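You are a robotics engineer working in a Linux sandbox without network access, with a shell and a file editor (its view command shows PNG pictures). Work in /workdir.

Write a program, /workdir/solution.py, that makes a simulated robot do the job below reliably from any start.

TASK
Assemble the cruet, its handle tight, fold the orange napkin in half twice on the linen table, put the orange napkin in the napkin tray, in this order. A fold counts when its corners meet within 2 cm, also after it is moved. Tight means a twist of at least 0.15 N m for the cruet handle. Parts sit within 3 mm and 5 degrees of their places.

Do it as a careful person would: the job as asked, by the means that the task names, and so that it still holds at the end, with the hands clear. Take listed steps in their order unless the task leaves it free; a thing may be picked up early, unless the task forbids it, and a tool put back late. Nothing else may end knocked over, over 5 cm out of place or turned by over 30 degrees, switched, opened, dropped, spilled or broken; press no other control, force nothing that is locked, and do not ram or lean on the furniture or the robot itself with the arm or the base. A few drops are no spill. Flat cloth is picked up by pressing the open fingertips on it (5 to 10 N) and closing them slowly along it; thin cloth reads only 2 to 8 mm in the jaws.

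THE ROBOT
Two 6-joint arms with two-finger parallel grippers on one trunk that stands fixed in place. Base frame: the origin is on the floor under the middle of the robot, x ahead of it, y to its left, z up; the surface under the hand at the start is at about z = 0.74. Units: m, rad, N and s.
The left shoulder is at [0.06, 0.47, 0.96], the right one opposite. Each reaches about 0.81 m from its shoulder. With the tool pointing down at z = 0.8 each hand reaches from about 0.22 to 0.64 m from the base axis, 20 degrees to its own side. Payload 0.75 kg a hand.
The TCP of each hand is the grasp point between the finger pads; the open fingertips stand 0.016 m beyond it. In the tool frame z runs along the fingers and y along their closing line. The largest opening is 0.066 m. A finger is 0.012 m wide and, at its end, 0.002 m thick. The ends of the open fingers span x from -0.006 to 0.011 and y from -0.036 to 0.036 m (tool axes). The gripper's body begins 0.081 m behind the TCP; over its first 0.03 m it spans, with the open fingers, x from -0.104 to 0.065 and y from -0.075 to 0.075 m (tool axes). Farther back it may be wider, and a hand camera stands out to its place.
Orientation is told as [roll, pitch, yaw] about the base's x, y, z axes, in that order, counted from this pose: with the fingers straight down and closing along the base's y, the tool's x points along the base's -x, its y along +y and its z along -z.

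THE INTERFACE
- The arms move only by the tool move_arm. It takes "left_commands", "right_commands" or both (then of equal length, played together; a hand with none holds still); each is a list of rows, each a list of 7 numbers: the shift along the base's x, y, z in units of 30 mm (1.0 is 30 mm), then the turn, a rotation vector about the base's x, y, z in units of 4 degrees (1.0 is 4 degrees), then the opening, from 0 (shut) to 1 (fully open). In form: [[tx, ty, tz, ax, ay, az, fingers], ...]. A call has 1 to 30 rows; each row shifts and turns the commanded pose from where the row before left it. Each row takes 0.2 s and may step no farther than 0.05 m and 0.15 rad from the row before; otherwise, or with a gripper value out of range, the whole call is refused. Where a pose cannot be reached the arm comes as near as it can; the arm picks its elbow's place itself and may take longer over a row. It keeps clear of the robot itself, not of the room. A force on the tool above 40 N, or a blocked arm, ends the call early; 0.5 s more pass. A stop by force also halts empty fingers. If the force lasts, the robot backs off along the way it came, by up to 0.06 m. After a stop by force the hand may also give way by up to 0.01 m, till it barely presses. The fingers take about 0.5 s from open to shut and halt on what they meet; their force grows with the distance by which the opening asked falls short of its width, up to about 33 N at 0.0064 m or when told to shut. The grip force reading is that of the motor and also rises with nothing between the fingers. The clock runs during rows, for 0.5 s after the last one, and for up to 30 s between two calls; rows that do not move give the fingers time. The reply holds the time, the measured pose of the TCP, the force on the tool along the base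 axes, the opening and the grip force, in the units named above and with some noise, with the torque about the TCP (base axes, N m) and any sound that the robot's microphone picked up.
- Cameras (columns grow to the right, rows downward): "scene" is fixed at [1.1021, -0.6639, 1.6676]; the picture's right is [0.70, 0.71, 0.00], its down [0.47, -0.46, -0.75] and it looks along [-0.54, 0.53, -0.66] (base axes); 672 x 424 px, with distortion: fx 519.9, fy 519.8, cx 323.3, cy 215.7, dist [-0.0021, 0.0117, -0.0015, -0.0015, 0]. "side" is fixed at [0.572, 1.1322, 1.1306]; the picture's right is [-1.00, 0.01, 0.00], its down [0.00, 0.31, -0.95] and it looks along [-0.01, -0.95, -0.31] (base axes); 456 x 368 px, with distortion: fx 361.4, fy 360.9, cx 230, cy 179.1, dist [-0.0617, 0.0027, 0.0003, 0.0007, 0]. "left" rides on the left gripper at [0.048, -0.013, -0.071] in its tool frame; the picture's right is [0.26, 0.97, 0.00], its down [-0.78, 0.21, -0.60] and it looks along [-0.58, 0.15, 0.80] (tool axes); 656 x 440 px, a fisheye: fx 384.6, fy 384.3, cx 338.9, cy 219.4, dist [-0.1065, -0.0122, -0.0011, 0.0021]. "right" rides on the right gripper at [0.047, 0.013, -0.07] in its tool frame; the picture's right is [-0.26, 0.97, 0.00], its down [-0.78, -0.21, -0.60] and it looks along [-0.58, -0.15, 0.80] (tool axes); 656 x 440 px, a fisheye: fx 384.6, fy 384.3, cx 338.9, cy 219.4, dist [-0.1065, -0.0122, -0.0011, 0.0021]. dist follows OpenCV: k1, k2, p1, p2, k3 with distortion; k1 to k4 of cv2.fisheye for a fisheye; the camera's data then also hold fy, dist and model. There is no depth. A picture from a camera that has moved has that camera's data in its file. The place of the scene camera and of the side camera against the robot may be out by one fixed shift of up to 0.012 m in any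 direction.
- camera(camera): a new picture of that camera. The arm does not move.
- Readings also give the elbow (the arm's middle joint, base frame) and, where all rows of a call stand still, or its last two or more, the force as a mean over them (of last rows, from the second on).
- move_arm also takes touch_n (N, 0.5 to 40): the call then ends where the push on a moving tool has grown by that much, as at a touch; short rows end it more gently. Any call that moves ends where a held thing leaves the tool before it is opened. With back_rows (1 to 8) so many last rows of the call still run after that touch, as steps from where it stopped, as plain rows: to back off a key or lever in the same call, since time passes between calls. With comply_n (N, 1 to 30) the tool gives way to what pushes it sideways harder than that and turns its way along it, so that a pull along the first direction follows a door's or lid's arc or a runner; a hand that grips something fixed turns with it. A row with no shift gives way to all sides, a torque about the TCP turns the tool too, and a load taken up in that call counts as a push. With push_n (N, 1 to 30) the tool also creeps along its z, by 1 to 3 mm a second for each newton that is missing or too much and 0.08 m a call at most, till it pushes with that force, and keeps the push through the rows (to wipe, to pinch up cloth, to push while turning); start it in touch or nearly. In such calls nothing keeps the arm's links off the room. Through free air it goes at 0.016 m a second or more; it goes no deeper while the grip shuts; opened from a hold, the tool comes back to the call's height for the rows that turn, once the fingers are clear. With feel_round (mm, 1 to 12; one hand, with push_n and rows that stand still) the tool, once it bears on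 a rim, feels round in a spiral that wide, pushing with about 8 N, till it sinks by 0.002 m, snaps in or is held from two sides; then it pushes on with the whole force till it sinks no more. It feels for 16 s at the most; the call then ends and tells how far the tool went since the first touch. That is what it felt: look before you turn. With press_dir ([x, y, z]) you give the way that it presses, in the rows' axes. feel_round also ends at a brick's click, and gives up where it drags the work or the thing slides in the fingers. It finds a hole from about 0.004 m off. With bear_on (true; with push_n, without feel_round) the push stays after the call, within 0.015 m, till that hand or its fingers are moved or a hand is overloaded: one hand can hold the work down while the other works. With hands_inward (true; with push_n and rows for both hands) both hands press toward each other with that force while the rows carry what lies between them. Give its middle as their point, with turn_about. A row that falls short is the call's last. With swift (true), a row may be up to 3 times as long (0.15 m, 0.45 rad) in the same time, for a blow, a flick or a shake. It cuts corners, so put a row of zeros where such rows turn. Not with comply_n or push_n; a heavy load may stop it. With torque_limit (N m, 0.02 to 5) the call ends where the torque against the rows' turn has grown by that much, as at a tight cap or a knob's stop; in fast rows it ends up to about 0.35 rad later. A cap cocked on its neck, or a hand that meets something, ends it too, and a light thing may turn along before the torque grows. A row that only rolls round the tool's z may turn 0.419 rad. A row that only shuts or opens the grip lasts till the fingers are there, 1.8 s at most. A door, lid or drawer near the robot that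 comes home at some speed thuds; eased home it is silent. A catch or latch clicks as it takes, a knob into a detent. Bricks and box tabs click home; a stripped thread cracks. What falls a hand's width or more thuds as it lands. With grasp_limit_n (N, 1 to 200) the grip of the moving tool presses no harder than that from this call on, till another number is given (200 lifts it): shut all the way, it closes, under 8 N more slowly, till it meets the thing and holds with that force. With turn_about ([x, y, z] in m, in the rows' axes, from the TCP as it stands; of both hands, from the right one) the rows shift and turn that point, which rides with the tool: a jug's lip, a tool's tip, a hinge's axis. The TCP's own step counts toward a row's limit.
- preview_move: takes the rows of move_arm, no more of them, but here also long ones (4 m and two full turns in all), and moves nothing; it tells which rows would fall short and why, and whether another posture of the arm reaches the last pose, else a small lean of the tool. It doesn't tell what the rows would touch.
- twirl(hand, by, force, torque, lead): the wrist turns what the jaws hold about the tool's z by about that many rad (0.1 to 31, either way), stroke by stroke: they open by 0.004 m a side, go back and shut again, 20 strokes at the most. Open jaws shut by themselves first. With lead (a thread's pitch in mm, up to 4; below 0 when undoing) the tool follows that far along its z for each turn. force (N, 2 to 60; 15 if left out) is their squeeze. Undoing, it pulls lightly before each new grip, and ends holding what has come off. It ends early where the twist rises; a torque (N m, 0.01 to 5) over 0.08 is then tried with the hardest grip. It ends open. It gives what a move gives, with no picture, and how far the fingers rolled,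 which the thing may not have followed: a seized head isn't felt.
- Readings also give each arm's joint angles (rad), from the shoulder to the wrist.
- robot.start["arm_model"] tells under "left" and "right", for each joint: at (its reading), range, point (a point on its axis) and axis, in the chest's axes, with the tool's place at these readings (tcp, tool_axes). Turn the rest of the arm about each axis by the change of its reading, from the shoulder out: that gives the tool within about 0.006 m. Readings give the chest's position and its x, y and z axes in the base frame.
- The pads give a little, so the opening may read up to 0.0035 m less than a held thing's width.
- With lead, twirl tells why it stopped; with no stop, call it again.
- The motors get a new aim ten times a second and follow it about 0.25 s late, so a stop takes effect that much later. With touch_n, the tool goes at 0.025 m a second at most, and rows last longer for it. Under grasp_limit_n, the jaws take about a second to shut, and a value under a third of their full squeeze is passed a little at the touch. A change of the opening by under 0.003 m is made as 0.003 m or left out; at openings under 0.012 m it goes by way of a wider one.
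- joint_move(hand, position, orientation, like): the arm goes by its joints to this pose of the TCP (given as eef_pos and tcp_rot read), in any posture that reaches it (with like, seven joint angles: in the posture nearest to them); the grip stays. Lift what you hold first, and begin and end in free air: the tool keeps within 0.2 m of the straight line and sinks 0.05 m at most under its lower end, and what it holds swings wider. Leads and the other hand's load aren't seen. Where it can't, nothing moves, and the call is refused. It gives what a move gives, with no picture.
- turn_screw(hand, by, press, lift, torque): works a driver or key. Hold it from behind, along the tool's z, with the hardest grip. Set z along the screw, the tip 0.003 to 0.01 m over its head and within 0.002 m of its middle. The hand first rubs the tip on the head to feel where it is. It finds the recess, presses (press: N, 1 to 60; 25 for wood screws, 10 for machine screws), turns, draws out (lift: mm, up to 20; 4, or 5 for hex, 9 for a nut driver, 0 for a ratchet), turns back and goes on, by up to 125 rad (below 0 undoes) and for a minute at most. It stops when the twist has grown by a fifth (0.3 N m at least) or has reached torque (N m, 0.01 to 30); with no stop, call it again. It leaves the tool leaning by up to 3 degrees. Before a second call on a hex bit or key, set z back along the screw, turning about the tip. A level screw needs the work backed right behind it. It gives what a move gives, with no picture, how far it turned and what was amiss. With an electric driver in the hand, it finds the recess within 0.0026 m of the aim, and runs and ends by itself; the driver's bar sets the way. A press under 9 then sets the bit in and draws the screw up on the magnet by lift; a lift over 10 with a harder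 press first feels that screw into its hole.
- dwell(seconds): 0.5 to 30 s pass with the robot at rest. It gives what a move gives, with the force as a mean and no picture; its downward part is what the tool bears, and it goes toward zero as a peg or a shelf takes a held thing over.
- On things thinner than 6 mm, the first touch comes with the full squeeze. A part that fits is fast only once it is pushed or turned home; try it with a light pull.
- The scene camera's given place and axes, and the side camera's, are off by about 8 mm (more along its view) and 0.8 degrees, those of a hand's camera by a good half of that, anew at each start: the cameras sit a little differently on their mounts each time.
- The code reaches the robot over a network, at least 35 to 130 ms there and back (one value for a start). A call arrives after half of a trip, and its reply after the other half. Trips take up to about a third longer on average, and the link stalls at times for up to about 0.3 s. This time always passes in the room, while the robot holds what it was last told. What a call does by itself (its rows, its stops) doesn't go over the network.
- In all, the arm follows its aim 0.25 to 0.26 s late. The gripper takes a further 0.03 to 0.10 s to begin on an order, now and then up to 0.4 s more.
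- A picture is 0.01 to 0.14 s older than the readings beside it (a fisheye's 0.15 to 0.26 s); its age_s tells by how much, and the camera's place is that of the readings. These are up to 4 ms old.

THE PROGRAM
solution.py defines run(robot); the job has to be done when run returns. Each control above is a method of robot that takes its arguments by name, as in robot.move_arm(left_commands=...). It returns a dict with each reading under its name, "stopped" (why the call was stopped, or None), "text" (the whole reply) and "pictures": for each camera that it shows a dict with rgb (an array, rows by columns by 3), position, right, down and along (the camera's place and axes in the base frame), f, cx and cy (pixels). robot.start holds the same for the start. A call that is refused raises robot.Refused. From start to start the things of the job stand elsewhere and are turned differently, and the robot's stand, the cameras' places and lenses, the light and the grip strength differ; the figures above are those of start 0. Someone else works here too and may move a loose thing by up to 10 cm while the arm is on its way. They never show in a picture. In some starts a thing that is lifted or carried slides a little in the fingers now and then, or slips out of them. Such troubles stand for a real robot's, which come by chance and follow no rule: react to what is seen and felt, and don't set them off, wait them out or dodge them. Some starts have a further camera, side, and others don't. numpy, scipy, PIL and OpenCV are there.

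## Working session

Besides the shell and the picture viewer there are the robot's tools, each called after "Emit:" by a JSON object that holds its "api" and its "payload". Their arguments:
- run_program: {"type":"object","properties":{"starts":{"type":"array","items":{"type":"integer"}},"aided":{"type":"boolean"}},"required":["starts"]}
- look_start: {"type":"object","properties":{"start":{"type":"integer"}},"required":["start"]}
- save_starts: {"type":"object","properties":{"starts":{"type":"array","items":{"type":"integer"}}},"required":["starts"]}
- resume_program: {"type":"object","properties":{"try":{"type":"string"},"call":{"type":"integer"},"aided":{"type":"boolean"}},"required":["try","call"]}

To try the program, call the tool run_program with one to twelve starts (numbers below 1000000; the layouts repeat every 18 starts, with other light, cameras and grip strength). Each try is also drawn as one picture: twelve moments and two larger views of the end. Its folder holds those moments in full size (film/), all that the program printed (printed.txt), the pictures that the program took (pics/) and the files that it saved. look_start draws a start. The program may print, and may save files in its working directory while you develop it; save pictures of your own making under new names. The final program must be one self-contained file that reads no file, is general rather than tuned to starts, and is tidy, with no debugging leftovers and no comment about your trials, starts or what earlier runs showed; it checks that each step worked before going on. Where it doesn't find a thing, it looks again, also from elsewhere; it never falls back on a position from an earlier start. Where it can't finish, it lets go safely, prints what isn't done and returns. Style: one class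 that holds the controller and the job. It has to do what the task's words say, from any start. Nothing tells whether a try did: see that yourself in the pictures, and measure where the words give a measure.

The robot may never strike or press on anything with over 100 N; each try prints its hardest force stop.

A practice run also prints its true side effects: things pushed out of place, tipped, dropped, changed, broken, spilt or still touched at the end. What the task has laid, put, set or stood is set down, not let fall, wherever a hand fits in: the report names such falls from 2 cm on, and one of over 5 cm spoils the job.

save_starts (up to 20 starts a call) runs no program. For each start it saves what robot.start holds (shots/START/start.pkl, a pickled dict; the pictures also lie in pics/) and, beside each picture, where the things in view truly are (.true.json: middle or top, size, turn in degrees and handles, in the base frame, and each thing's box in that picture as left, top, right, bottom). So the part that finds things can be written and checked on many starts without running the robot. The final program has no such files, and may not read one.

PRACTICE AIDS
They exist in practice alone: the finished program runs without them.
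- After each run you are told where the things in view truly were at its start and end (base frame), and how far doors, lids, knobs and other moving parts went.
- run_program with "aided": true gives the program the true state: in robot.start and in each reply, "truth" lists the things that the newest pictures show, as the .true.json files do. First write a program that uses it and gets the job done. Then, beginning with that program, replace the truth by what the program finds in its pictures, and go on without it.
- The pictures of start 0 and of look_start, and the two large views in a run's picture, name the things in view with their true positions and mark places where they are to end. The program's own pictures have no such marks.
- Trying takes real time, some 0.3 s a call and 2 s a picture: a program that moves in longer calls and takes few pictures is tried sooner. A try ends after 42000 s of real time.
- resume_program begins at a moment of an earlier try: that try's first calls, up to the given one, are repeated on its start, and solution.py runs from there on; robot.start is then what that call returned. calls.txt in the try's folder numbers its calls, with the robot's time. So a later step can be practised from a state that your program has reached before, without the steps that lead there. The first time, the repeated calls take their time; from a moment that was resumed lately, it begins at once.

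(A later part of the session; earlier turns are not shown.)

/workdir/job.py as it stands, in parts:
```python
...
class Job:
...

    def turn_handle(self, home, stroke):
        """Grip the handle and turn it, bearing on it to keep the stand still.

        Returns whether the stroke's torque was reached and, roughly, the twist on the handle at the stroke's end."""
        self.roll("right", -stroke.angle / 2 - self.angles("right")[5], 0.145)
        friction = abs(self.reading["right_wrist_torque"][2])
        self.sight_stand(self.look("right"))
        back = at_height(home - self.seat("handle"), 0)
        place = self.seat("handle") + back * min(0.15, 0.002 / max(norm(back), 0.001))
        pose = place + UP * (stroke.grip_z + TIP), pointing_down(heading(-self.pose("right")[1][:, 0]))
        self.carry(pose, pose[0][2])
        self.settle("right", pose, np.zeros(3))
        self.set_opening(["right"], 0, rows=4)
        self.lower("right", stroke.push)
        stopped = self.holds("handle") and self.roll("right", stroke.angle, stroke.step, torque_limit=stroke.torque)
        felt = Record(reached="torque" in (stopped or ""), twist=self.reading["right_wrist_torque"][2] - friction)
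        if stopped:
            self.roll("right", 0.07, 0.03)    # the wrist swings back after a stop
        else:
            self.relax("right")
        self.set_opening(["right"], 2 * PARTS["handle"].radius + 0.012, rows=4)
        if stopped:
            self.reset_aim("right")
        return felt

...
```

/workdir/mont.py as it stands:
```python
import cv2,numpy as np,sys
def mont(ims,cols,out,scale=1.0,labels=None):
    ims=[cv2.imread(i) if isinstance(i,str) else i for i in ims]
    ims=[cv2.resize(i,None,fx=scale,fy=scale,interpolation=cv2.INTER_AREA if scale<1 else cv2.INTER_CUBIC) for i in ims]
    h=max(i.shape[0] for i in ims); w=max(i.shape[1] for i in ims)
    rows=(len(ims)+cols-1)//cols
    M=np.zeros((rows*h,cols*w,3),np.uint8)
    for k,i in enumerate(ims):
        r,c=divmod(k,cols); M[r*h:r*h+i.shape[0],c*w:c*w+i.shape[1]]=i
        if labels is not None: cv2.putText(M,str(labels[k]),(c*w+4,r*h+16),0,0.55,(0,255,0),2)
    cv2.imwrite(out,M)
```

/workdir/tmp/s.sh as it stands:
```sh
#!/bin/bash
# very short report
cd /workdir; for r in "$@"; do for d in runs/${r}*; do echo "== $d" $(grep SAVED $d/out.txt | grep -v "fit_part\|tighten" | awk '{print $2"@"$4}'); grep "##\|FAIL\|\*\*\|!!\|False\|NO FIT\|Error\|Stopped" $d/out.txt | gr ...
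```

Emit:
{"api": "run_program", "payload": {"starts": [40,41,42,43,44,45,46,33], "aided": true}}

```text
start 40: the program ran to its end; ended at 686 s after 430 calls; force stops 0; side effects: none; picture: runs/189_start40/film.png
truly, at the start (base frame, m): salt pot middle [0.355, -0.272, 0.775], turned -90.0 degrees; pepper pot middle [0.355, -0.342, 0.775], turned -90.0 degrees; oregano pot middle [0.433, -0.45, 0.775], turned -90.0 degrees; mustard pot middle [0.352, -0.418, 0.775], turned -90.0 degrees; cruet column middle [0.5, -0.45, 0.771], turned -90.0 degrees; cruet handle middle [0.55, -0.42, 0.764], turned -90.0 degrees; orange napkin middle [0.414, -0.021, 0.741], its own corners [[0.21, 0.126, 0.741], [0.27, -0.224, 0.741], [0.616, -0.164, 0.741], [0.558, 0.178, 0.741]], 98% lying open; linen table top [0.545, -0.02, 0.74], turned -90.0 degrees; napkin tray top [0.445, 0.32, 0.745], turned -90.0 degrees; cruet stand middle [0.489, -0.324, 0.783], turned -90.0 degrees; cruet tray middle [0.445, -0.36, 0.746], turned -90.0 degrees; napkin tray middle [0.445, 0.32, 0.755], turned -90.0 degrees
truly, at the end (base frame, m): salt pot middle [0.522, -0.362, 0.787], turned -154.0 degrees; pepper pot middle [0.528, -0.296, 0.787], turned -114.0 degrees; oregano pot middle [0.461, -0.291, 0.787], turned -109.0 degrees; mustard pot middle [0.455, -0.357, 0.787], turned -69.0 degrees; cruet column middle [0.491, -0.327, 0.783], turned -101.0 degrees; cruet handle middle [0.492, -0.326, 0.831], turned -62.0 degrees; orange napkin middle [0.464, 0.309, 0.747], its own corners [[0.553, 0.227, 0.749], [0.548, 0.228, 0.747], [0.55, 0.226, 0.746], [0.546, 0.225, 0.749]], 27% lying open; linen table top [0.545, -0.02, 0.74], turned -90.0 degrees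; napkin tray top [0.445, 0.32, 0.745], turned -90.0 degrees; napkin tray middle [0.445, 0.32, 0.755], turned -90.0 degrees; cruet tray middle [0.446, -0.36, 0.746], turned -90.0 degrees; cruet stand middle [0.492, -0.326, 0.783], turned -94.0 degrees

start 41: the program ran to its end; ended at 715 s after 437 calls; force stops 0; side effects: none; picture: runs/189_start41/film.png
truly, at the start (base frame, m): salt pot middle [0.355, -0.272, 0.775], turned -90.0 degrees; pepper pot middle [0.355, -0.342, 0.775], turned -90.0 degrees; oregano pot middle [0.433, -0.45, 0.775], turned -90.0 degrees; mustard pot middle [0.352, -0.418, 0.775], turned -90.0 degrees; cruet column middle [0.5, -0.45, 0.771], turned -90.0 degrees; cruet handle middle [0.55, -0.42, 0.764], turned -90.0 degrees; orange napkin middle [0.481, -0.031, 0.741], its own corners [[0.296, 0.14, 0.741], [0.313, -0.215, 0.741], [0.664, -0.198, 0.741], [0.648, 0.149, 0.741]], 98% lying open; linen table top [0.545, -0.02, 0.74], turned -90.0 degrees; napkin tray top [0.445, 0.32, 0.745], turned -90.0 degrees; cruet stand middle [0.489, -0.324, 0.783], turned -90.0 degrees; cruet tray middle [0.445, -0.36, 0.746], turned -90.0 degrees; napkin tray middle [0.445, 0.32, 0.755], turned -90.0 degrees
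truly, at the end (base frame, m): salt pot middle [0.522, -0.353, 0.787], turned -150.0 degrees; pepper pot middle [0.523, -0.287, 0.787], turned -110.0 degrees; oregano pot middle [0.456, -0.287, 0.787], turned -105.0 degrees; mustard pot middle [0.455, -0.353, 0.787], turned -66.0 degrees; cruet column middle [0.489, -0.32, 0.783], turned -94.0 degrees; cruet handle middle [0.489, -0.321, 0.831], turned -73.0 degrees; orange napkin middle [0.444, 0.312, 0.748], its own corners [[0.537, 0.238, 0.753], [0.528, 0.228, 0.747], [0.531, 0.228, 0.746], [0.524, 0.232, 0.752]], 26% lying open; linen table top [0.545, -0.02, 0.74], turned -90.0 degrees; napkin tray top [0.445, 0.32, 0.745], turned -90.0 degrees; napkin tray middle [0.445, 0.32, 0.755], turned -90.0 degrees; cruet tray middle [0.446, -0.359, 0.746], turned -90.0 degrees; cruet stand middle [0.489, -0.321, 0.783], turned -91.0 degrees

start 42: the program ran to its end; ended at 737 s after 465 calls; force stops 0; side effects: none; picture: runs/189_start42/film.png
truly, at the start (base frame, m): salt pot middle [0.355, -0.272, 0.775], turned -90.0 degrees; pepper pot middle [0.355, -0.342, 0.775], turned -90.0 degrees; oregano pot middle [0.433, -0.45, 0.775], turned -90.0 degrees; mustard pot middle [0.352, -0.418, 0.775], turned -90.0 degrees; cruet column middle [0.5, -0.45, 0.771], turned -90.0 degrees; cruet handle middle [0.55, -0.42, 0.764], turned -90.0 degrees; orange napkin middle [0.513, -0.011, 0.741], its own corners [[0.324, 0.155, 0.741], [0.35, -0.2, 0.741], [0.7, -0.173, 0.741], [0.675, 0.173, 0.741]], 98% lying open; linen table top [0.545, -0.02, 0.74], turned -90.0 degrees; napkin tray top [0.445, 0.32, 0.745], turned -90.0 degrees; cruet tray middle [0.445, -0.36, 0.746], turned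 -90.0 degrees; cruet stand middle [0.489, -0.324, 0.783], turned -90.0 degrees; napkin tray middle [0.445, 0.32, 0.755], turned -90.0 degrees
truly, at the end (base frame, m): salt pot middle [0.522, -0.362, 0.787], turned -154.0 degrees; pepper pot middle [0.526, -0.297, 0.787], turned -119.0 degrees; oregano pot middle [0.461, -0.291, 0.787], turned -109.0 degrees; mustard pot middle [0.456, -0.358, 0.787], turned -69.0 degrees; cruet column middle [0.492, -0.327, 0.783], turned -95.0 degrees; cruet handle middle [0.491, -0.327, 0.831], turned -57.0 degrees; orange napkin middle [0.443, 0.321, 0.748], its own corners [[0.535, 0.248, 0.751], [0.53, 0.238, 0.747], [0.532, 0.238, 0.746], [0.519, 0.239, 0.75]], 26% lying open; linen table top [0.545, -0.02, 0.74], turned -90.0 degrees; napkin tray top [0.445, 0.32, 0.745], turned -90.0 degrees; napkin tray middle [0.445, 0.32, 0.755], turned -90.0 degrees; cruet tray middle [0.447, -0.36, 0.746], turned -90.0 degrees; cruet stand middle [0.491, -0.327, 0.783], turned -94.0 degrees

start 43: the program ran to its end; ended at 724 s after 457 calls; force stops 0; side effects: none; picture: runs/189_start43/film.png
truly, at the start (base frame, m): salt pot middle [0.355, -0.272, 0.775], turned -90.0 degrees; pepper pot middle [0.355, -0.342, 0.775], turned -90.0 degrees; oregano pot middle [0.433, -0.45, 0.775], turned -90.0 degrees; mustard pot middle [0.352, -0.418, 0.775], turned -90.0 degrees; cruet column middle [0.5, -0.45, 0.771], turned -90.0 degrees; cruet handle middle [0.55, -0.42, 0.764], turned -90.0 degrees; orange napkin middle [0.495, 0.005, 0.741], its own corners [[0.323, 0.189, 0.741], [0.314, -0.167, 0.741], [0.665, -0.175, 0.741], [0.675, 0.172, 0.741]], 98% lying open; linen table top [0.545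, -0.02, 0.74], turned -90.0 degrees; napkin tray top [0.445, 0.32, 0.745], turned -90.0 degrees; cruet tray middle [0.445, -0.36, 0.746], turned -90.0 degrees; cruet stand middle [0.489, -0.324, 0.783], turned -90.0 degrees
truly, at the end (base frame, m): salt pot middle [0.521, -0.362, 0.787], turned -152.0 degrees; pepper pot middle [0.525, -0.296, 0.787], turned -114.0 degrees; oregano pot middle [0.458, -0.292, 0.787], turned -113.0 degrees; mustard pot middle [0.454, -0.358, 0.787], turned -68.0 degrees; cruet column middle [0.489, -0.326, 0.783], turned -102.0 degrees; cruet handle middle [0.489, -0.327, 0.831], turned -52.0 degrees; orange napkin middle [0.448, 0.324, 0.748], its own corners [[0.535, 0.246, 0.748], [0.54, 0.246, 0.746], [0.538, 0.243, 0.746], [0.529, 0.242, 0.749]], 25% lying open; linen table top [0.545, -0.02, 0.74], turned -90.0 degrees; napkin tray top [0.445, 0.32, 0.745], turned -90.0 degrees; napkin tray middle [0.445, 0.32, 0.755], turned -90.0 degrees; cruet tray middle [0.446, -0.36, 0.746], turned -90.0 degrees; cruet stand middle [0.489, -0.327, 0.783], turned -94.0 degrees

start 44: the program ran to its end; ended at 737 s after 460 calls; force stops 0; side effects: none; picture: runs/189_start44/film.png
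truly, at the start (base frame, m): salt pot middle [0.355, -0.272, 0.775], turned -90.0 degrees; pepper pot middle [0.355, -0.342, 0.775], turned -90.0 degrees; oregano pot middle [0.433, -0.45, 0.775], turned -90.0 degrees; mustard pot middle [0.352, -0.418, 0.775], turned -90.0 degrees; cruet column middle [0.5, -0.45, 0.771], turned -90.0 degrees; cruet handle middle [0.55, -0.42, 0.764], turned -90.0 degrees; orange napkin middle [0.472, -0.046, 0.741], its own corners [[0.296, 0.134, 0.741], [0.296, -0.222, 0.741], [0.647, -0.221, 0.741], [0.647, 0.126, 0.741]], 97% lying open; linen table top [0.545, -0.02, 0.74], turned -90.0 degrees; napkin tray top [0.445, 0.32, 0.745], turned -90.0 degrees; cruet tray middle [0.445, -0.36, 0.746], turned -90.0 degrees; cruet stand middle [0.489, -0.324, 0.783], turned -90.0 degrees; napkin tray middle [0.445, 0.32, 0.755], turned -90.0 degrees
truly, at the end (base frame, m): salt pot middle [0.523, -0.358, 0.787], turned -148.0 degrees; pepper pot middle [0.526, -0.292, 0.787], turned -110.0 degrees; oregano pot middle [0.461, -0.289, 0.787], turned -109.0 degrees; mustard pot middle [0.456, -0.355, 0.787], turned -66.0 degrees; cruet column middle [0.491, -0.324, 0.783], turned -104.0 degrees; cruet handle middle [0.491, -0.323, 0.831], turned -62.0 degrees; orange napkin middle [0.441, 0.327, 0.748], its own corners [[0.523, 0.24, 0.75], [0.526, 0.246, 0.747], [0.522, 0.236, 0.746], [0.517, 0.238, 0.749]], 26% lying open; linen table top [0.545, -0.02, 0.74], turned -90.0 degrees; napkin tray top [0.445, 0.32, 0.745], turned -90.0 degrees; napkin tray middle [0.445, 0.32, 0.755], turned -90.0 degrees; cruet tray middle [0.446, -0.36, 0.746], turned -90.0 degrees; cruet stand middle [0.491, -0.323, 0.783], turned -94.0 degrees

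start 45: the program ran to its end; ended at 689 s after 444 calls; force stops 0; side effects: none; picture: runs/189_start45/film.png
truly, at the start (base frame, m): salt pot middle [0.355, -0.272, 0.775], turned -90.0 degrees; pepper pot middle [0.355, -0.342, 0.775], turned -90.0 degrees; oregano pot middle [0.433, -0.45, 0.775], turned -90.0 degrees; mustard pot middle [0.352, -0.418, 0.775], turned -90.0 degrees; cruet column middle [0.5, -0.45, 0.771], turned -90.0 degrees; cruet handle middle [0.55, -0.42, 0.764], turned -90.0 degrees; orange napkin middle [0.502, -0.036, 0.741], its own corners [[0.314, 0.132, 0.741], [0.338, -0.223, 0.741], [0.688, -0.2, 0.741], [0.666, 0.146, 0.741]], 97% lying open; linen table top [0.545, -0.02, 0.74], turned -90.0 degrees; napkin tray top [0.445, 0.32, 0.745], turned -90.0 degrees; cruet tray middle [0.445, -0.36, 0.746], turned -90.0 degrees; cruet stand middle [0.489, -0.324, 0.783], turned -90.0 degrees; napkin tray middle [0.445, 0.32, 0.755], turned -90.0 degrees
truly, at the end (base frame, m): salt pot middle [0.519, -0.358, 0.787], turned -153.0 degrees; pepper pot middle [0.522, -0.291, 0.787], turned -122.0 degrees; oregano pot middle [0.455, -0.289, 0.787], turned -102.0 degrees; mustard pot middle [0.452, -0.356, 0.787], turned -67.0 degrees; cruet column middle [0.487, -0.323, 0.783], turned -100.0 degrees; cruet handle middle [0.487, -0.323, 0.831], turned -62.0 degrees; orange napkin middle [0.446, 0.318, 0.748], its own corners [[0.523, 0.225, 0.747], [0.532, 0.24, 0.747], [0.528, 0.229, 0.746], [0.519, 0.221, 0.747]], 26% lying open; linen table top [0.545, -0.02, 0.74], turned -90.0 degrees; napkin tray top [0.445, 0.32, 0.745], turned -90.0 degrees; napkin tray middle [0.445, 0.32, 0.755], turned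 -90.0 degrees; cruet tray middle [0.445, -0.359, 0.746], turned -90.0 degrees; cruet stand middle [0.487, -0.323, 0.783], turned -92.0 degrees

start 46: the program ran to its end; ended at 734 s after 449 calls; force stops 0; side effects: none; picture: runs/189_start46/film.png
truly, at the start (base frame, m): salt pot middle [0.355, -0.272, 0.775], turned -90.0 degrees; pepper pot middle [0.355, -0.342, 0.775], turned -90.0 degrees; oregano pot middle [0.433, -0.45, 0.775], turned -90.0 degrees; mustard pot middle [0.352, -0.418, 0.775], turned -90.0 degrees; cruet column middle [0.5, -0.45, 0.771], turned -90.0 degrees; cruet handle middle [0.55, -0.42, 0.764], turned -90.0 degrees; orange napkin middle [0.39, -0.033, 0.741], its own corners [[0.222, 0.154, 0.741], [0.206, -0.201, 0.741], [0.557, -0.216, 0.741], [0.573, 0.13, 0.741]], 98% lying open; linen table top [0.545, -0.02, 0.74], turned -90.0 degrees; napkin tray top [0.445, 0.32, 0.745], turned -90.0 degrees; cruet tray middle [0.445, -0.36, 0.746], turned -90.0 degrees; cruet stand middle [0.489, -0.324, 0.783], turned -90.0 degrees; napkin tray middle [0.445, 0.32, 0.755], turned -90.0 degrees
truly, at the end (base frame, m): salt pot middle [0.524, -0.355, 0.787], turned -154.0 degrees; pepper pot middle [0.528, -0.289, 0.787], turned -107.0 degrees; oregano pot middle [0.462, -0.284, 0.787], turned -110.0 degrees; mustard pot middle [0.457, -0.351, 0.787], turned -69.0 degrees; cruet column middle [0.492, -0.32, 0.783], turned -103.0 degrees; cruet handle middle [0.492, -0.32, 0.831], turned -48.0 degrees; orange napkin middle [0.46, 0.314, 0.748], its own corners [[0.542, 0.227, 0.749], [0.546, 0.235, 0.746], [0.543, 0.227, 0.746], [0.537, 0.226, 0.749]], 25% lying open; linen table top [0.545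, -0.02, 0.74], turned -90.0 degrees; napkin tray top [0.445, 0.32, 0.745], turned -90.0 degrees; napkin tray middle [0.445, 0.32, 0.755], turned -90.0 degrees; cruet tray middle [0.447, -0.359, 0.746], turned -90.0 degrees; cruet stand middle [0.492, -0.32, 0.783], turned -94.0 degrees

start 33: the program ran to its end; ended at 738 s after 461 calls; force stops 0; side effects: none; picture: runs/189_start33/film.png
truly, at the start (base frame, m): salt pot middle [0.355, -0.272, 0.775], turned -90.0 degrees; pepper pot middle [0.355, -0.342, 0.775], turned -90.0 degrees; oregano pot middle [0.433, -0.45, 0.775], turned -90.0 degrees; mustard pot middle [0.352, -0.418, 0.775], turned -90.0 degrees; cruet column middle [0.5, -0.45, 0.771], turned -90.0 degrees; cruet handle middle [0.55, -0.42, 0.764], turned -90.0 degrees; orange napkin middle [0.427, -0.006, 0.741], its own corners [[0.242, 0.166, 0.741], [0.259, -0.19, 0.741], [0.61, -0.173, 0.741], [0.594, 0.173, 0.741]], 98% lying open; linen table top [0.545, -0.02, 0.74], turned -90.0 degrees; napkin tray top [0.445, 0.32, 0.745], turned -90.0 degrees; cruet tray middle [0.445, -0.36, 0.746], turned -90.0 degrees; cruet stand middle [0.489, -0.324, 0.783], turned -90.0 degrees; napkin tray middle [0.445, 0.32, 0.755], turned -90.0 degrees
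truly, at the end (base frame, m): salt pot middle [0.522, -0.36, 0.787], turned -152.0 degrees; pepper pot middle [0.525, -0.295, 0.787], turned -117.0 degrees; oregano pot middle [0.459, -0.292, 0.787], turned -107.0 degrees; mustard pot middle [0.456, -0.358, 0.787], turned -67.0 degrees; cruet column middle [0.491, -0.326, 0.783], turned -100.0 degrees; cruet handle middle [0.49, -0.326, 0.831], turned -63.0 degrees; orange napkin middle [0.461, 0.331, 0.747], its own corners [[0.545, 0.247, 0.748], [0.55, 0.251, 0.746], [0.547, 0.246, 0.746], [0.539, 0.243, 0.749]], 25% lying open; linen table top [0.545, -0.02, 0.74], turned -90.0 degrees; napkin tray top [0.445, 0.32, 0.745], turned -90.0 degrees; napkin tray middle [0.445, 0.32, 0.755], turned -90.0 degrees; cruet tray middle [0.446, -0.36, 0.746], turned -90.0 degrees; cruet stand middle [0.49, -0.326, 0.783], turned -92.0 degrees
```

```bash
cd /workdir; SKIP=creep tmp/s.sh 189; grep -h "turn_handle\|tighten" runs/189*/out.txt | grep -v SAVED | sed 's/\[[0-9-]*\] //;s/turn_handle //;s/ w0.*//;s/ -> /:/' | tr '\n' ' ' | sed 's/tighten/\n tighten/g' | cut -c1-330
```

```text
== runs/189_start33 cruet@262 take@290 two@318 hang@327 fold1@343 pair@376 held2@390 fold2@408 held4@444
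[343] ## fold1 0-3[-11,-7] 1-2[5,-5] z [3,1,1,1] gap 13 top 15
[408] ## fold2 span 0.129 3-2[-6,-4] 0-2[-2,-2] 1-2[2,2] z [3,1,1,3] gap 10 top 13
[452] ## tray 3-2[-8,-3] 0-2[-2,1] 1-2[3,5] z [8,6,6,9] gap 14 top 24
== runs/189_start40 cruet@232 take@258 two@290 hang@297 fold1@313 pair@346 held2@360 fold2@377 held4@413
[313] ## fold1 0-3[-5,-3] 1-2[1,1] z [1,2,1,1] gap 6 top 7
[377] ## fold2 span 0.120 3-2[-1,-2] 0-2[4,-4] 1-2[-3,-1] z [3,2,1,4] gap 8 top 18
[421] ## tray 3-2[-4,-1] 0-2[3,1] 1-2[-2,2] z [9,7,6,9] gap 7 top 19
== runs/189_start41 cruet@229 take@258 two@292 hang@299 fold1@315 pair@351 held2@365 fold2@383 held4@420
[315] ## fold1 0-3[-5,-8] 1-2[-1,5] z [9,1,1,1] gap 13 top 15
[383] ## fold2 span 0.128 3-2[-2,-8] 0-2[7,1] 1-2[-4,-4] z [10,1,1,7] gap 15 top 20
[428] ## tray 3-2[-7,4] 0-2[6,10] 1-2[-3,0] z [13,7,6,12] gap 15 top 25
== runs/189_start42 cruet@259 take@284 two@317 hang@324 fold1@340 pair@376 held2@392 fold2@410 held4@448
[340] ## fold1 0-3[-8,-6] 1-2[3,-3] z [1,1,1,1] gap 10 top 9
[410] ## fold2 span 0.129 3-2[-3,-7] 0-2[7,3] 1-2[-1,-1] z [6,1,1,5] gap 15 top 27
[456] ## tray 3-2[-13,1] 0-2[3,10] 1-2[-2,0] z [11,7,6,10] gap 18 top 26
== runs/189_start43 cruet@254 take@279 two@311 hang@320 fold1@336 pair@371 held2@385 fold2@403 held4@440
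[336] ## fold1 0-3[-7,-7] 1-2[4,-3] z [1,1,1,1] gap 10 top 15
[403] ## fold2 span 0.134 3-2[-7,-6] 0-2[-3,-3] 1-2[2,2] z [3,1,1,3] gap 12 top 15
[448] ## tray 3-2[-9,-1] 0-2[-3,3] 1-2[2,3] z [8,6,6,9] gap 12 top 26
== runs/189_start44 cruet@253 take@280 two@314 hang@323 fold1@339 pair@374 held2@388 fold2@406 held4@443
[339] ## fold1 0-3[-1,-3] 1-2[6,0] z [1,2,1,1] gap 6 top 11
[406] ## fold2 span 0.129 3-2[-2,-13] 0-2[3,-12] 1-2[2,6] z [3,2,1,3] gap 19 top 18
[451] ## tray 3-2[-5,2] 0-2[1,4] 1-2[4,10] z [10,7,6,9] gap 12 top 27
== runs/189_start45 cruet@241 take@266 two@302 hang@310 fold1@326 pair@359 held2@373 fold2@390 held4@427
  ** [62] stopped in row 5 (right hand): the held thing left the tool; the commanded pose is now the measured one
[61-63] insert pepper -> False (-164.6 -51.5 83.8)
[67-68] sits pepper -> False seen(-172 -50.9 -10.7) true(-171.3 -51.3 -12) tilt0
[326] ## fold1 0-3[1,-4] 1-2[8,-2] z [2,1,1,1] gap 8 top 13
[390] ## fold2 span 0.116 3-2[-3,-16] 0-2[-2,-12] 1-2[2,9] z [1,2,1,1] gap 26 top 17
[435] ## tray 3-2[-9,-8] 0-2[-5,-4] 1-2[4,11] z [7,7,6,7] gap 23 top 26
== runs/189_start46 cruet@247 take@273 two@304 hang@312 fold1@328 pair@362 held2@376 fold2@394 held4@432
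[328] ## fold1 0-3[-1,-4] 1-2[7,-1] z [1,1,1,1] gap 7 top 10
[394] ## fold2 span 0.124 3-2[0,-10] 0-2[1,-10] 1-2[-1,6] z [1,1,1,2] gap 16 top 19
[440] ## tray 3-2[-6,-1] 0-2[-1,0] 1-2[3,8] z [9,6,6,9] gap 13 top 26
(489.4 -322.5 808.6) 0.06:- 0.05 (489.4 -322.5 808.6) 0.06:- 0.09 (489.4 -322.5 808.6) 0.06:- 0.12 (489.4 -322.5 808.6) 0.06:- 0.04 (489.4 -322.5 808.6) 0.06:S -0.47 (489.4 -322.5 808.6) 0.22:- 0.15 (489.4 -322.5 808.6) 0.22:- 0.16 (489.4 -322.5 808.6) 0.22:- 0.17 (489.4 -322.5 808.6) 0.22:- 0.17 
 tighten:None (0, 'true(0.0 0.0 0.0) tilt0', [([0.49, -0.326, 0.831], -63.0), ([0.49, -0.326, 0.783], -92.0)]) (486.9 -327.7 809.9) 0.06:- 0.07 (486.9 -327.7 809.9) 0.06:- 0.10 (486.9 -327.7 809.9) 0.06:- 0.00 (486.9 -327.7 809.9) 0.06:- 0.03 (486.9 -327.7 809.9) 0.06:S -0.36 (486.9 -327.7 809.9) 0.22:- 0.33 (486.9 -327.7 809.9)
 tighten:None (0, 'true(0.0 0.0 0.0) tilt0', [([0.492, -0.326, 0.831], -62.0), ([0.492, -0.326, 0.783], -94.0)]) (488.0 -324.0 810.5) 0.06:- -0.02 (488.0 -324.0 810.5) 0.06:- 0.10 (488.0 -324.0 810.5) 0.06:- 0.16 (488.0 -324.0 810.5) 0.06:- 0.03 (488.0 -324.0 810.5) 0.06:S -0.41 (488.0 -324.0 810.5) 0.22:S -0.23 
 tighten:None (0, 'true(0.0 0.0 0.0) tilt0', [([0.489, -0.321, 0.831], -73.0), ([0.489, -0.321, 0.783], -91.0)]) (489.6 -326.4 809.9) 0.06:- 0.00 (489.6 -326.4 809.9) 0.06:- -0.06 (489.6 -326.4 809.9) 0.06:- 0.04 (489.6 -326.4 809.9) 0.06:- 0.08 (489.6 -326.4 809.9) 0.06:S -0.67 (489.6 -326.4 809.9) 0.22:- 0.24 (489.6 -326.4 809
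 tighten:None (0, 'true(0.0 0.0 0.0) tilt0', [([0.491, -0.327, 0.831], -57.0), ([0.491, -0.327, 0.783], -94.0)]) (486.4 -326.9 810.7) 0.06:- -0.03 (486.4 -326.9 810.7) 0.06:- 0.06 (486.4 -326.9 810.7) 0.06:- 0.00 (486.4 -326.9 810.7) 0.06:- -0.10 (486.4 -326.9 810.7) 0.06:S -0.30 (486.4 -326.9 810.7) 0.22:- 0.07 (486.4 -326.9 81
 tighten:None (0, 'true(0.0 0.0 0.0) tilt0', [([0.489, -0.327, 0.831], -52.0), ([0.489, -0.327, 0.783], -94.0)]) (487.3 -324.0 808.9) 0.06:- 0.14 (487.3 -324.0 808.9) 0.06:- 0.08 (487.3 -324.0 808.9) 0.06:- 0.09 (487.3 -324.0 808.9) 0.06:- 0.12 (487.3 -324.0 808.9) 0.06:S -0.33 (487.3 -324.0 808.9) 0.22:- 0.29 (487.3 -324.0 808.
 tighten:None (0, 'true(0.0 0.0 0.0) tilt0', [([0.491, -0.323, 0.831], -62.0), ([0.491, -0.323, 0.783], -94.0)]) (487.3 -324.3 811.2) 0.06:- 0.12 (487.3 -324.3 811.2) 0.06:- 0.02 (487.3 -324.3 811.2) 0.06:- 0.00 (487.3 -324.3 811.2) 0.06:- -0.05 (487.3 -324.3 811.2) 0.06:S -0.44 (487.3 -324.3 811.2) 0.22:S -0.49 
 tighten:None (0, 'true(0.0 0.0 0.0) tilt0', [([0.487, -0.323, 0.831], -62.0), ([0.487, -0.323, 0.783], -92.0)]) (487.5 -323.4 812.5) 0.06:- -0.06 (487.5 -323.4 812.5) 0.06:- -0.02 (487.5 -323.4 812.5) 0.06:- 0.08 (487.5 -323.4 812.5) 0.06:- -0.01 (487.5 -323.4 812.5) 0.06:S -0.34 (487.5 -323.4 812.5) 0.22:S -0.46 
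 tighten:None (0, 'true(0.0 0.0 0.0) tilt0', [([0.492, -0.32, 0.831], -48.0), ([0.492, -0.32, 0.783], -94.0)]) 
```

```bash
cd /workdir; cat tmp/f3.py | head -40; python3 tmp/f3.py 186 189; for s in 43 44 45 46; do echo == $s; sed -n '/SAVED pair/,/SAVED fold2/p' runs/189_start$s/out.txt | grep -v "SAVED\|unmoved" | cut -c1-200; done
```

```text
import sys,re,glob,numpy as np
V=lambda s:np.array(eval(s))
print('run      span mr ml | grip0 grip3 (ahead,out of tip) | drop0 drop3 (out,along) | tip-far | f2 3-2 0-2 | tray 3-2 0-2 gap')
for r in sys.argv[1:]:
  for d in sorted(glob.glob(f'/workdir/runs/{r}*')):
    try:
        T=open(d+'/out.txt').read(); k=T.index('## fold2'); A,B=T[:k],T[k:]
        M=re.findall(r'margin (\d+) moved \S+ tip (\S+)(.*)',A); mr=[m for m in M if '3[' in m[2]][-1]; ml=M[-1]
        g=[(V(mr[1])-V(x))[:2] for x in re.findall(r'[03](\[\S+)',mr[2])]
        D=re.findall(r'drop \S+ r 0(\S+) 3(\S+) at(\S+) l .*at(\S+) (\S+)',A)[-1]; c,s=np.cos(.42),np.sin(.42)
        h=[np.round([V(x)[0]*c-V(x)[2]*s,-V(x)[0]*s-V(x)[2]*c]).astype(int) for x in D[:2]]
        f=re.search(r'span (\S+) 3-2(\S+) 0-2(\S+)',B); t=re.search(r'tray 3-2(\S+) 0-2(\S+).*gap (\d+)',B)
        print(d[-11:].replace('start',''),f[1][2:],mr[0],ml[0],'|',*g,'|',*h,'|',(V(D[2])-V(D[4])[1])[:2],'|',f[2],f[3],'|',*(t.groups() if t else ()))
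    except Exception as e: pass
run      span mr ml | grip0 grip3 (ahead,out of tip) | drop0 drop3 (out,along) | tip-far | f2 3-2 0-2 | tray 3-2 0-2 gap
186_31 122 24 27 | [17  8] [ 9 21] | [ 2 23] [12 23] | [-25  25] | [-5,6] [-2,10] | [-14,7] [-3,14] 16
186_32 131 24 25 | [18 10] [15 12] | [ 0 24] [-1 25] | [-23  20] | [-5,1] [-5,2] | [-10,6] [-6,9] 12
186_35 127 26 24 | [12 25] [10 31] | [ 7 32] [11 31] | [-33  19] | [-5,-3] [0,-1] | [-6,-1] [1,2] 8
186_36 109 29 28 | [ 7 28] [ 3 28] | [25 26] [21 23] | [-31  20] | [-10,-15] [-6,-13] | [-16,-18] [-6,-14] 24
186_37 132 23 25 | [ 4 18] [-1 27] | [ 1 34] [13 30] | [-38  19] | [-8,-2] [-1,5] | [-11,12] [-1,17] 17
186_38 117 27 29 | [ 8 41] [ 5 42] | [20 32] [20 30] | [-28  32] | [-1,-2] [4,-3] | [-6,7] [3,9] 10
186_39 116 27 23 | [ 9 27] [ 5 31] | [25 28] [26 22] | [-28  15] | [-9,-15] [-2,-12] | [-14,-13] [-3,-8] 19
189_33 129 25 26 | [ 8 32] [ 5 34] | [15 29] [17 28] | [-31  20] | [-6,-4] [-2,-2] | [-8,-3] [-2,1] 14
189_40 120 26 27 | [10 28] [ 7 31] | [ 8 33] [11 32] | [-27  21] | [-1,-2] [4,-4] | [-4,-1] [3,1] 7
189_41 128 24 29 | [21  4] [13 20] | [-11  27] [12 27] | [-25  13] | [-2,-8] [7,1] | [-7,4] [6,10] 15
189_42 129 24 27 | [15 13] [ 5 25] | [ 3 26] [21 16] | [-25  12] | [-3,-7] [7,3] | [-13,1] [3,10] 18
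189_43 134 21 24 | [ 7 19] [ 4 23] | [11 22] [14 19] | [-22   7] | [-7,-6] [-3,-3] | [-9,-1] [-3,3] 12
189_44 129 22 27 | [ 8 21] [ 6 23] | [ 5 29] [ 9 27] | [-19  14] | [-2,-13] [3,-12] | [-5,2] [1,4] 12
189_45 116 28 28 | [ 5 30] [ 6 34] | [28 20] [30 23] | [-23  22] | [-3,-16] [-2,-12] | [-9,-8] [-5,-4] 23
189_46 124 27 26 | [ 7 28] [ 5 32] | [13 31] [15 33] | [-27  16] | [0,-10] [1,-10] | [-6,-1] [-1,0] 13
== 43
[373] drop w[84,22] l  at[21,126,39] [[354,9,1],[352,5,1]]
[380] fit 1.10 moved [-5,-7] 100 true
[383] margin 24 moved 0 tip [23,-25,8]
[384] shut w[25,22] l 
[394] fit 1.01 moved [27,-20] -56 true 1[-5,4] 2[-3,2]
[398] fit 1.23 moved [-4,7] 72 true 1[-3,4] 2[-3,3]
[400] drop w[31,31] r 0[1,2,-24] 3[5,2,-23] at[-18,12,9] l  at[-19,143,5] [[4,6,2],[4,5,1]]
[403] ## fold2 span 0.134 3-2[-7,-6] 0-2[-3,-3] 1-2[2,2] z [3,1,1,3] gap 12 top 15
== 44
[376] drop w[55,19] l  at[19,127,39] [[353,8,2],[352,1,1]]
[383] fit 1.06 moved [-2,-7] 75 true
[386] margin 27 moved 0 tip [22,-25,8]
[387] shut w[19,19] l 
[397] fit 0.77 moved [16,-22] -56 true 1[-3,6] 2[-2,0]
[401] fit 1.18 moved [-2,7] 96 true 1[-2,6] 2[-2,0]
[403] drop w[22,22] r 0[-7,0,-29] 3[-3,1,-28] at[-18,15,9] l  at[-20,137,7] [[1,7,2],[1,1,1]]
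[406] ## fold2 span 0.129 3-2[-2,-13] 0-2[3,-12] 1-2[2,6] z [3,2,1,3] gap 19 top 18
== 45
[361] drop w[22,22] l  at[22,125,40] [[356,16,1],[354,8,1]]
[368] fit 1.10 moved [-15,-12] 150 true
[371] margin 28 moved 0 tip [22,-25,9]
[372] shut w[19,22] l 
[381] fit 0.99 moved [19,-8] -28 true 1[-3,7] 2[-3,0]
[385] fit 1.31 moved [-9,4] 0 true 1[-2,8] 2[-3,1]
[387] drop w[19,24] r 0[17,-3,-30] 3[18,-2,-33] at[-20,24,9] l  at[-18,135,7] [[3,10,2],[3,2,1]]
[390] ## fold2 span 0.116 3-2[-3,-16] 0-2[-2,-12] 1-2[2,9] z [1,2,1,1] gap 26 top 17
== 46
[364] drop w[62,18] l  at[20,124,40] [[351,7,1],[350,1,1]]
[371] fit 1.11 moved [-6,-4] 75 true
[374] margin 26 moved 0 tip [21,-23,9]
[375] shut w[21,18] l 
[385] fit 0.85 moved [14,-23] -42 true 1[-3,7] 2[-2,2]
[389] fit 1.15 moved [1,8] 120 true 1[-2,8] 2[-1,2]
[391] drop w[21,18] r 0[-1,-1,-34] 3[0,-1,-36] at[-18,21,10] l  at[-21,138,6] [[8,10,2],[9,5,1]]
[394] ## fold2 span 0.124 3-2[0,-10] 0-2[1,-10] 1-2[-1,6] z [1,1,1,2] gap 16 top 19
```

```bash
cd /workdir; cat tmp/pick.py tmp/zc.py; grep -h "## tray" runs/1[6-8]*/out.txt | wc -l; for d in runs/1[6-8]*; do n=$(grep -c "SAVED cruet" $d/out.txt 2>/dev/null); [ "$n" -ge 1 ] 2>/dev/null && echo $(basename $d | sed s/start//) $(grep "## fold1\|## fold2\|## tray" $d/out.txt | sed 's/.*## //;s/ z \[.*gap/ g/;s/ top.*//;s/fold//;s/span 0.//;s/[0-9]-[0-9]\[/[/g'); done | tail -42
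```

```text
import sys,glob,cv2,os; sys.path[:0]=['/workdir','/workdir/dev']
from mont import mont; from rec import *
# usage: pick.py cols scale run:call[cam letter],.. (latest picture at or before the call)
ims=[]; L=[]
for a in sys.argv[3:]:
    r,cs=a.split(':'); d=glob.glob('/workdir/runs/'+r+'*')[0]; S=shots(d)
    for c in cs.split(','):
        n=int(c.rstrip('lrs')); k=c.lstrip('0123456789'); s=[s for s in S if s['n']<=n and s['cam'].startswith(k)][-1]
        ims.append(cv2.resize(s['pic']['rgb'][...,::-1].copy(),(656,440))); L.append(f"{r} {s['n']} {s['cam']}")
mont(ims,int(sys.argv[1]),'/workdir/tmp/m.png',float(sys.argv[2]),L)
import sys,glob,cv2; sys.path[:0]=['/workdir','/workdir/dev']
import numpy as np
from mont import mont; from rec import *
# usage: zc.py cols size run:call,call ... -> crops round the orange patch
ims=[]; L=[]; Z=int(sys.argv[2])
for a in sys.argv[3:]:
    r,cs=a.split(':'); d=glob.glob('/workdir/runs/'+r+'*')[0]; A=shots(d); S={s['n']:s for s in A}
    for c in cs.split(','):
        s=S[int(c)] if c[0].isdigit() else [x for x in A if x['cam'][0]==c[0]][-int(c[1:] or 1)]
        im=s['pic']['rgb']; h=cv2.cvtColor(cv2.GaussianBlur(im,(0,0),1.5),cv2.COLOR_RGB2HSV); m=((h[...,0]<12)&(h[...,0]>1)&(h[...,1]>125)&(h[...,2]>110)).astype(np.uint8)
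        n,l,st,_=cv2.connectedComponentsWithStats(cv2.morphologyEx(m,cv2.MORPH_OPEN,np.ones((5,5))))
        x,y,w,hh=st[1+st[1:,4].argmax(),:4] if n>1 else (0,0,im.shape[1],im.shape[0]); R=int(max(w,hh)*.62)+8
        ims.append(cv2.resize(cv2.getRectSubPix(im[...,::-1].copy(),(2*R,2*R),(float(x+w/2),float(y+hh/2))),(Z,Z),interpolation=cv2.INTER_CUBIC)); L.append(f"{r} {s['n']} {s['cam'][0]}")
mont(ims,int(sys.argv[1]),'/workdir/tmp/m.png',1.,L)
22
178_20 1 [-6,-7] [-1,-1] g 10 2 117 [1,-5] [3,-3] [0,2] g 7 tray [-3,-4] [2,0] [1,4] g 9
178_22 1 [-7,-4] [1,0] g 8 2 110 [-1,5] [1,1] [-2,2] g 8 tray [-7,6] [-2,6] [-1,3] g 10
178_27 1 [-3,5] [-6,7] g 9 2 120 [-11,-8] [4,4] [-10,-10] g 21 tray [-14,-4] [5,10] [-10,-3] g 24
178_28 1 [-3,-1] [2,4] g 5 2 113 [-8,-13] [0,-8] [-3,0] g 16 tray [-12,-5] [0,-2] [-2,3] g 13
178_30 1 [-6,-4] [0,-1] g 7 2 130 [-12,-8] [-1,16] [-6,-2] g 27 tray [-19,2] [1,28] [-5,1] g 33
186_31 1 [-6,-7] [2,-3] g 9 2 122 [-5,6] [-2,10] [-2,-1] g 12 tray [-14,7] [-3,14] [-2,0] g 16
186_32 1 [-2,-1] [0,1] g 2 2 131 [-5,1] [-5,2] [-2,0] g 7 tray [-10,6] [-6,9] [-2,1] g 12
186_35 1 [-8,-5] [0,-4] g 9 2 127 [-5,-3] [0,-1] [-2,-1] g 7 tray [-6,-1] [1,2] [-1,2] g 8
186_36 1 [-5,-1] [-1,1] g 5 2 109 [-10,-15] [-6,-13] [-5,-2] g 18 tray [-16,-18] [-6,-14] [-5,0] g 24
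186_37 1 [-8,-6] [2,-6] g 10 2 132 [-8,-2] [-1,5] [0,0] g 9 tray [-11,12] [-1,17] [-1,2] g 17
186_38 1 [-3,-2] [0,1] g 4 2 117 [-1,-2] [4,-3] [-3,-2] g 7 tray [-6,7] [3,9] [-2,1] g 10
186_39 1 [-2,0] [-2,6] g 6 2 116 [-9,-15] [-2,-12] [-3,-3] g 17 tray [-14,-13] [-3,-8] [-2,1] g 19
189_33 1 [-11,-7] [5,-5] g 13 2 129 [-6,-4] [-2,-2] [2,2] g 10 tray [-8,-3] [-2,1] [3,5] g 14
189_40 1 [-5,-3] [1,1] g 6 2 120 [-1,-2] [4,-4] [-3,-1] g 8 tray [-4,-1] [3,1] [-2,2] g 7
189_41 1 [-5,-8] [-1,5] g 13 2 128 [-2,-8] [7,1] [-4,-4] g 15 tray [-7,4] [6,10] [-3,0] g 15
189_42 1 [-8,-6] [3,-3] g 10 2 129 [-3,-7] [7,3] [-1,-1] g 15 tray [-13,1] [3,10] [-2,0] g 18
189_43 1 [-7,-7] [4,-3] g 10 2 134 [-7,-6] [-3,-3] [2,2] g 12 tray [-9,-1] [-3,3] [2,3] g 12
189_44 1 [-1,-3] [6,0] g 6 2 129 [-2,-13] [3,-12] [2,6] g 19 tray [-5,2] [1,4] [4,10] g 12
189_45 1 [1,-4] [8,-2] g 8 2 116 [-3,-16] [-2,-12] [2,9] g 26 tray [-9,-8] [-5,-4] [4,11] g 23
189_46 1 [-1,-4] [7,-1] g 7 2 124 [0,-10] [1,-10] [-1,6] g 16 tray [-6,-1] [-1,0] [3,8] g 13
```

```bash
cd /workdir; ls runs/186_start31; grep -rl "^CREEP" --include=*.py . | xargs grep -H "^CREEP"; grep -h "## creep" runs/186*/out.txt runs/189*/out.txt
```

```text
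calls.txt
cruet.pkl
film
film.png
fit_part117.pkl
fit_part136.pkl
fit_part30.pkl
fit_part49.pkl
fit_part74.pkl
fit_part95.pkl
fold1.pkl
fold2.pkl
hang.pkl
held2.pkl
held4.pkl
log.pkl
out.txt
pair.pkl
pics
printed.txt
solution.py
take.pkl
tighten155.pkl
two.pkl
./src/10_head.py:CREEP = (-0.0055, -0.009, 0.009)
./tmp/job_143.py:CREEP = (-0.0055, -0.007, 0.009)
./tmp/10_v121.py:CREEP = (-0.003, -0.006, 0.025)
./job.py:CREEP = (-0.0055, -0.009, 0.009)
./runs/153_start22/solution.py:CREEP = (-0.0055, -0.007, 0.009)
./runs/153_start27/solution.py:CREEP = (-0.0055, -0.007, 0.009)
./runs/153_start30/solution.py:CREEP = (-0.0055, -0.007, 0.009)
./runs/153_start29/solution.py:CREEP = (-0.0055, -0.007, 0.009)
   ## creep [-10,-4] fold at [164,176] tips [34,157] [30,-160]
   ## creep [0,-13] fold at [169,182] tips [23,163] [37,-165]
   ## creep [-10,-1] fold at [194,174] tips [32,155] [28,-157]
   ## creep [-1,-3] fold at [163,172] tips [24,151] [28,-155]
   ## creep [-8,-4] fold at [190,166] tips [32,158] [31,-156]
   ## creep [0,-4] fold at [167,179] tips [23,154] [30,-156]
   ## creep [-2,-11] fold at [164,162] tips [25,166] [36,-152]
   ## creep [-6,-4] fold at [191,173] tips [29,150] [31,-159]
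   ## creep [-1,-3] fold at [167,175] tips [24,149] [30,-156]
   ## creep [-8,0] fold at [165,167] tips [32,149] [27,-154]
   ## creep [1,-8] fold at [166,179] tips [24,149] [34,-154]
   ## creep [1,-8] fold at [184,185] tips [21,153] [35,-163]
   ## creep [0,-10] fold at [169,185] tips [22,158] [37,-163]
   ## creep [-1,-14] fold at [169,190] tips [26,158] [38,-161]
   ## creep [-2,-10] fold at [163,189] tips [25,157] [35,-164]
```

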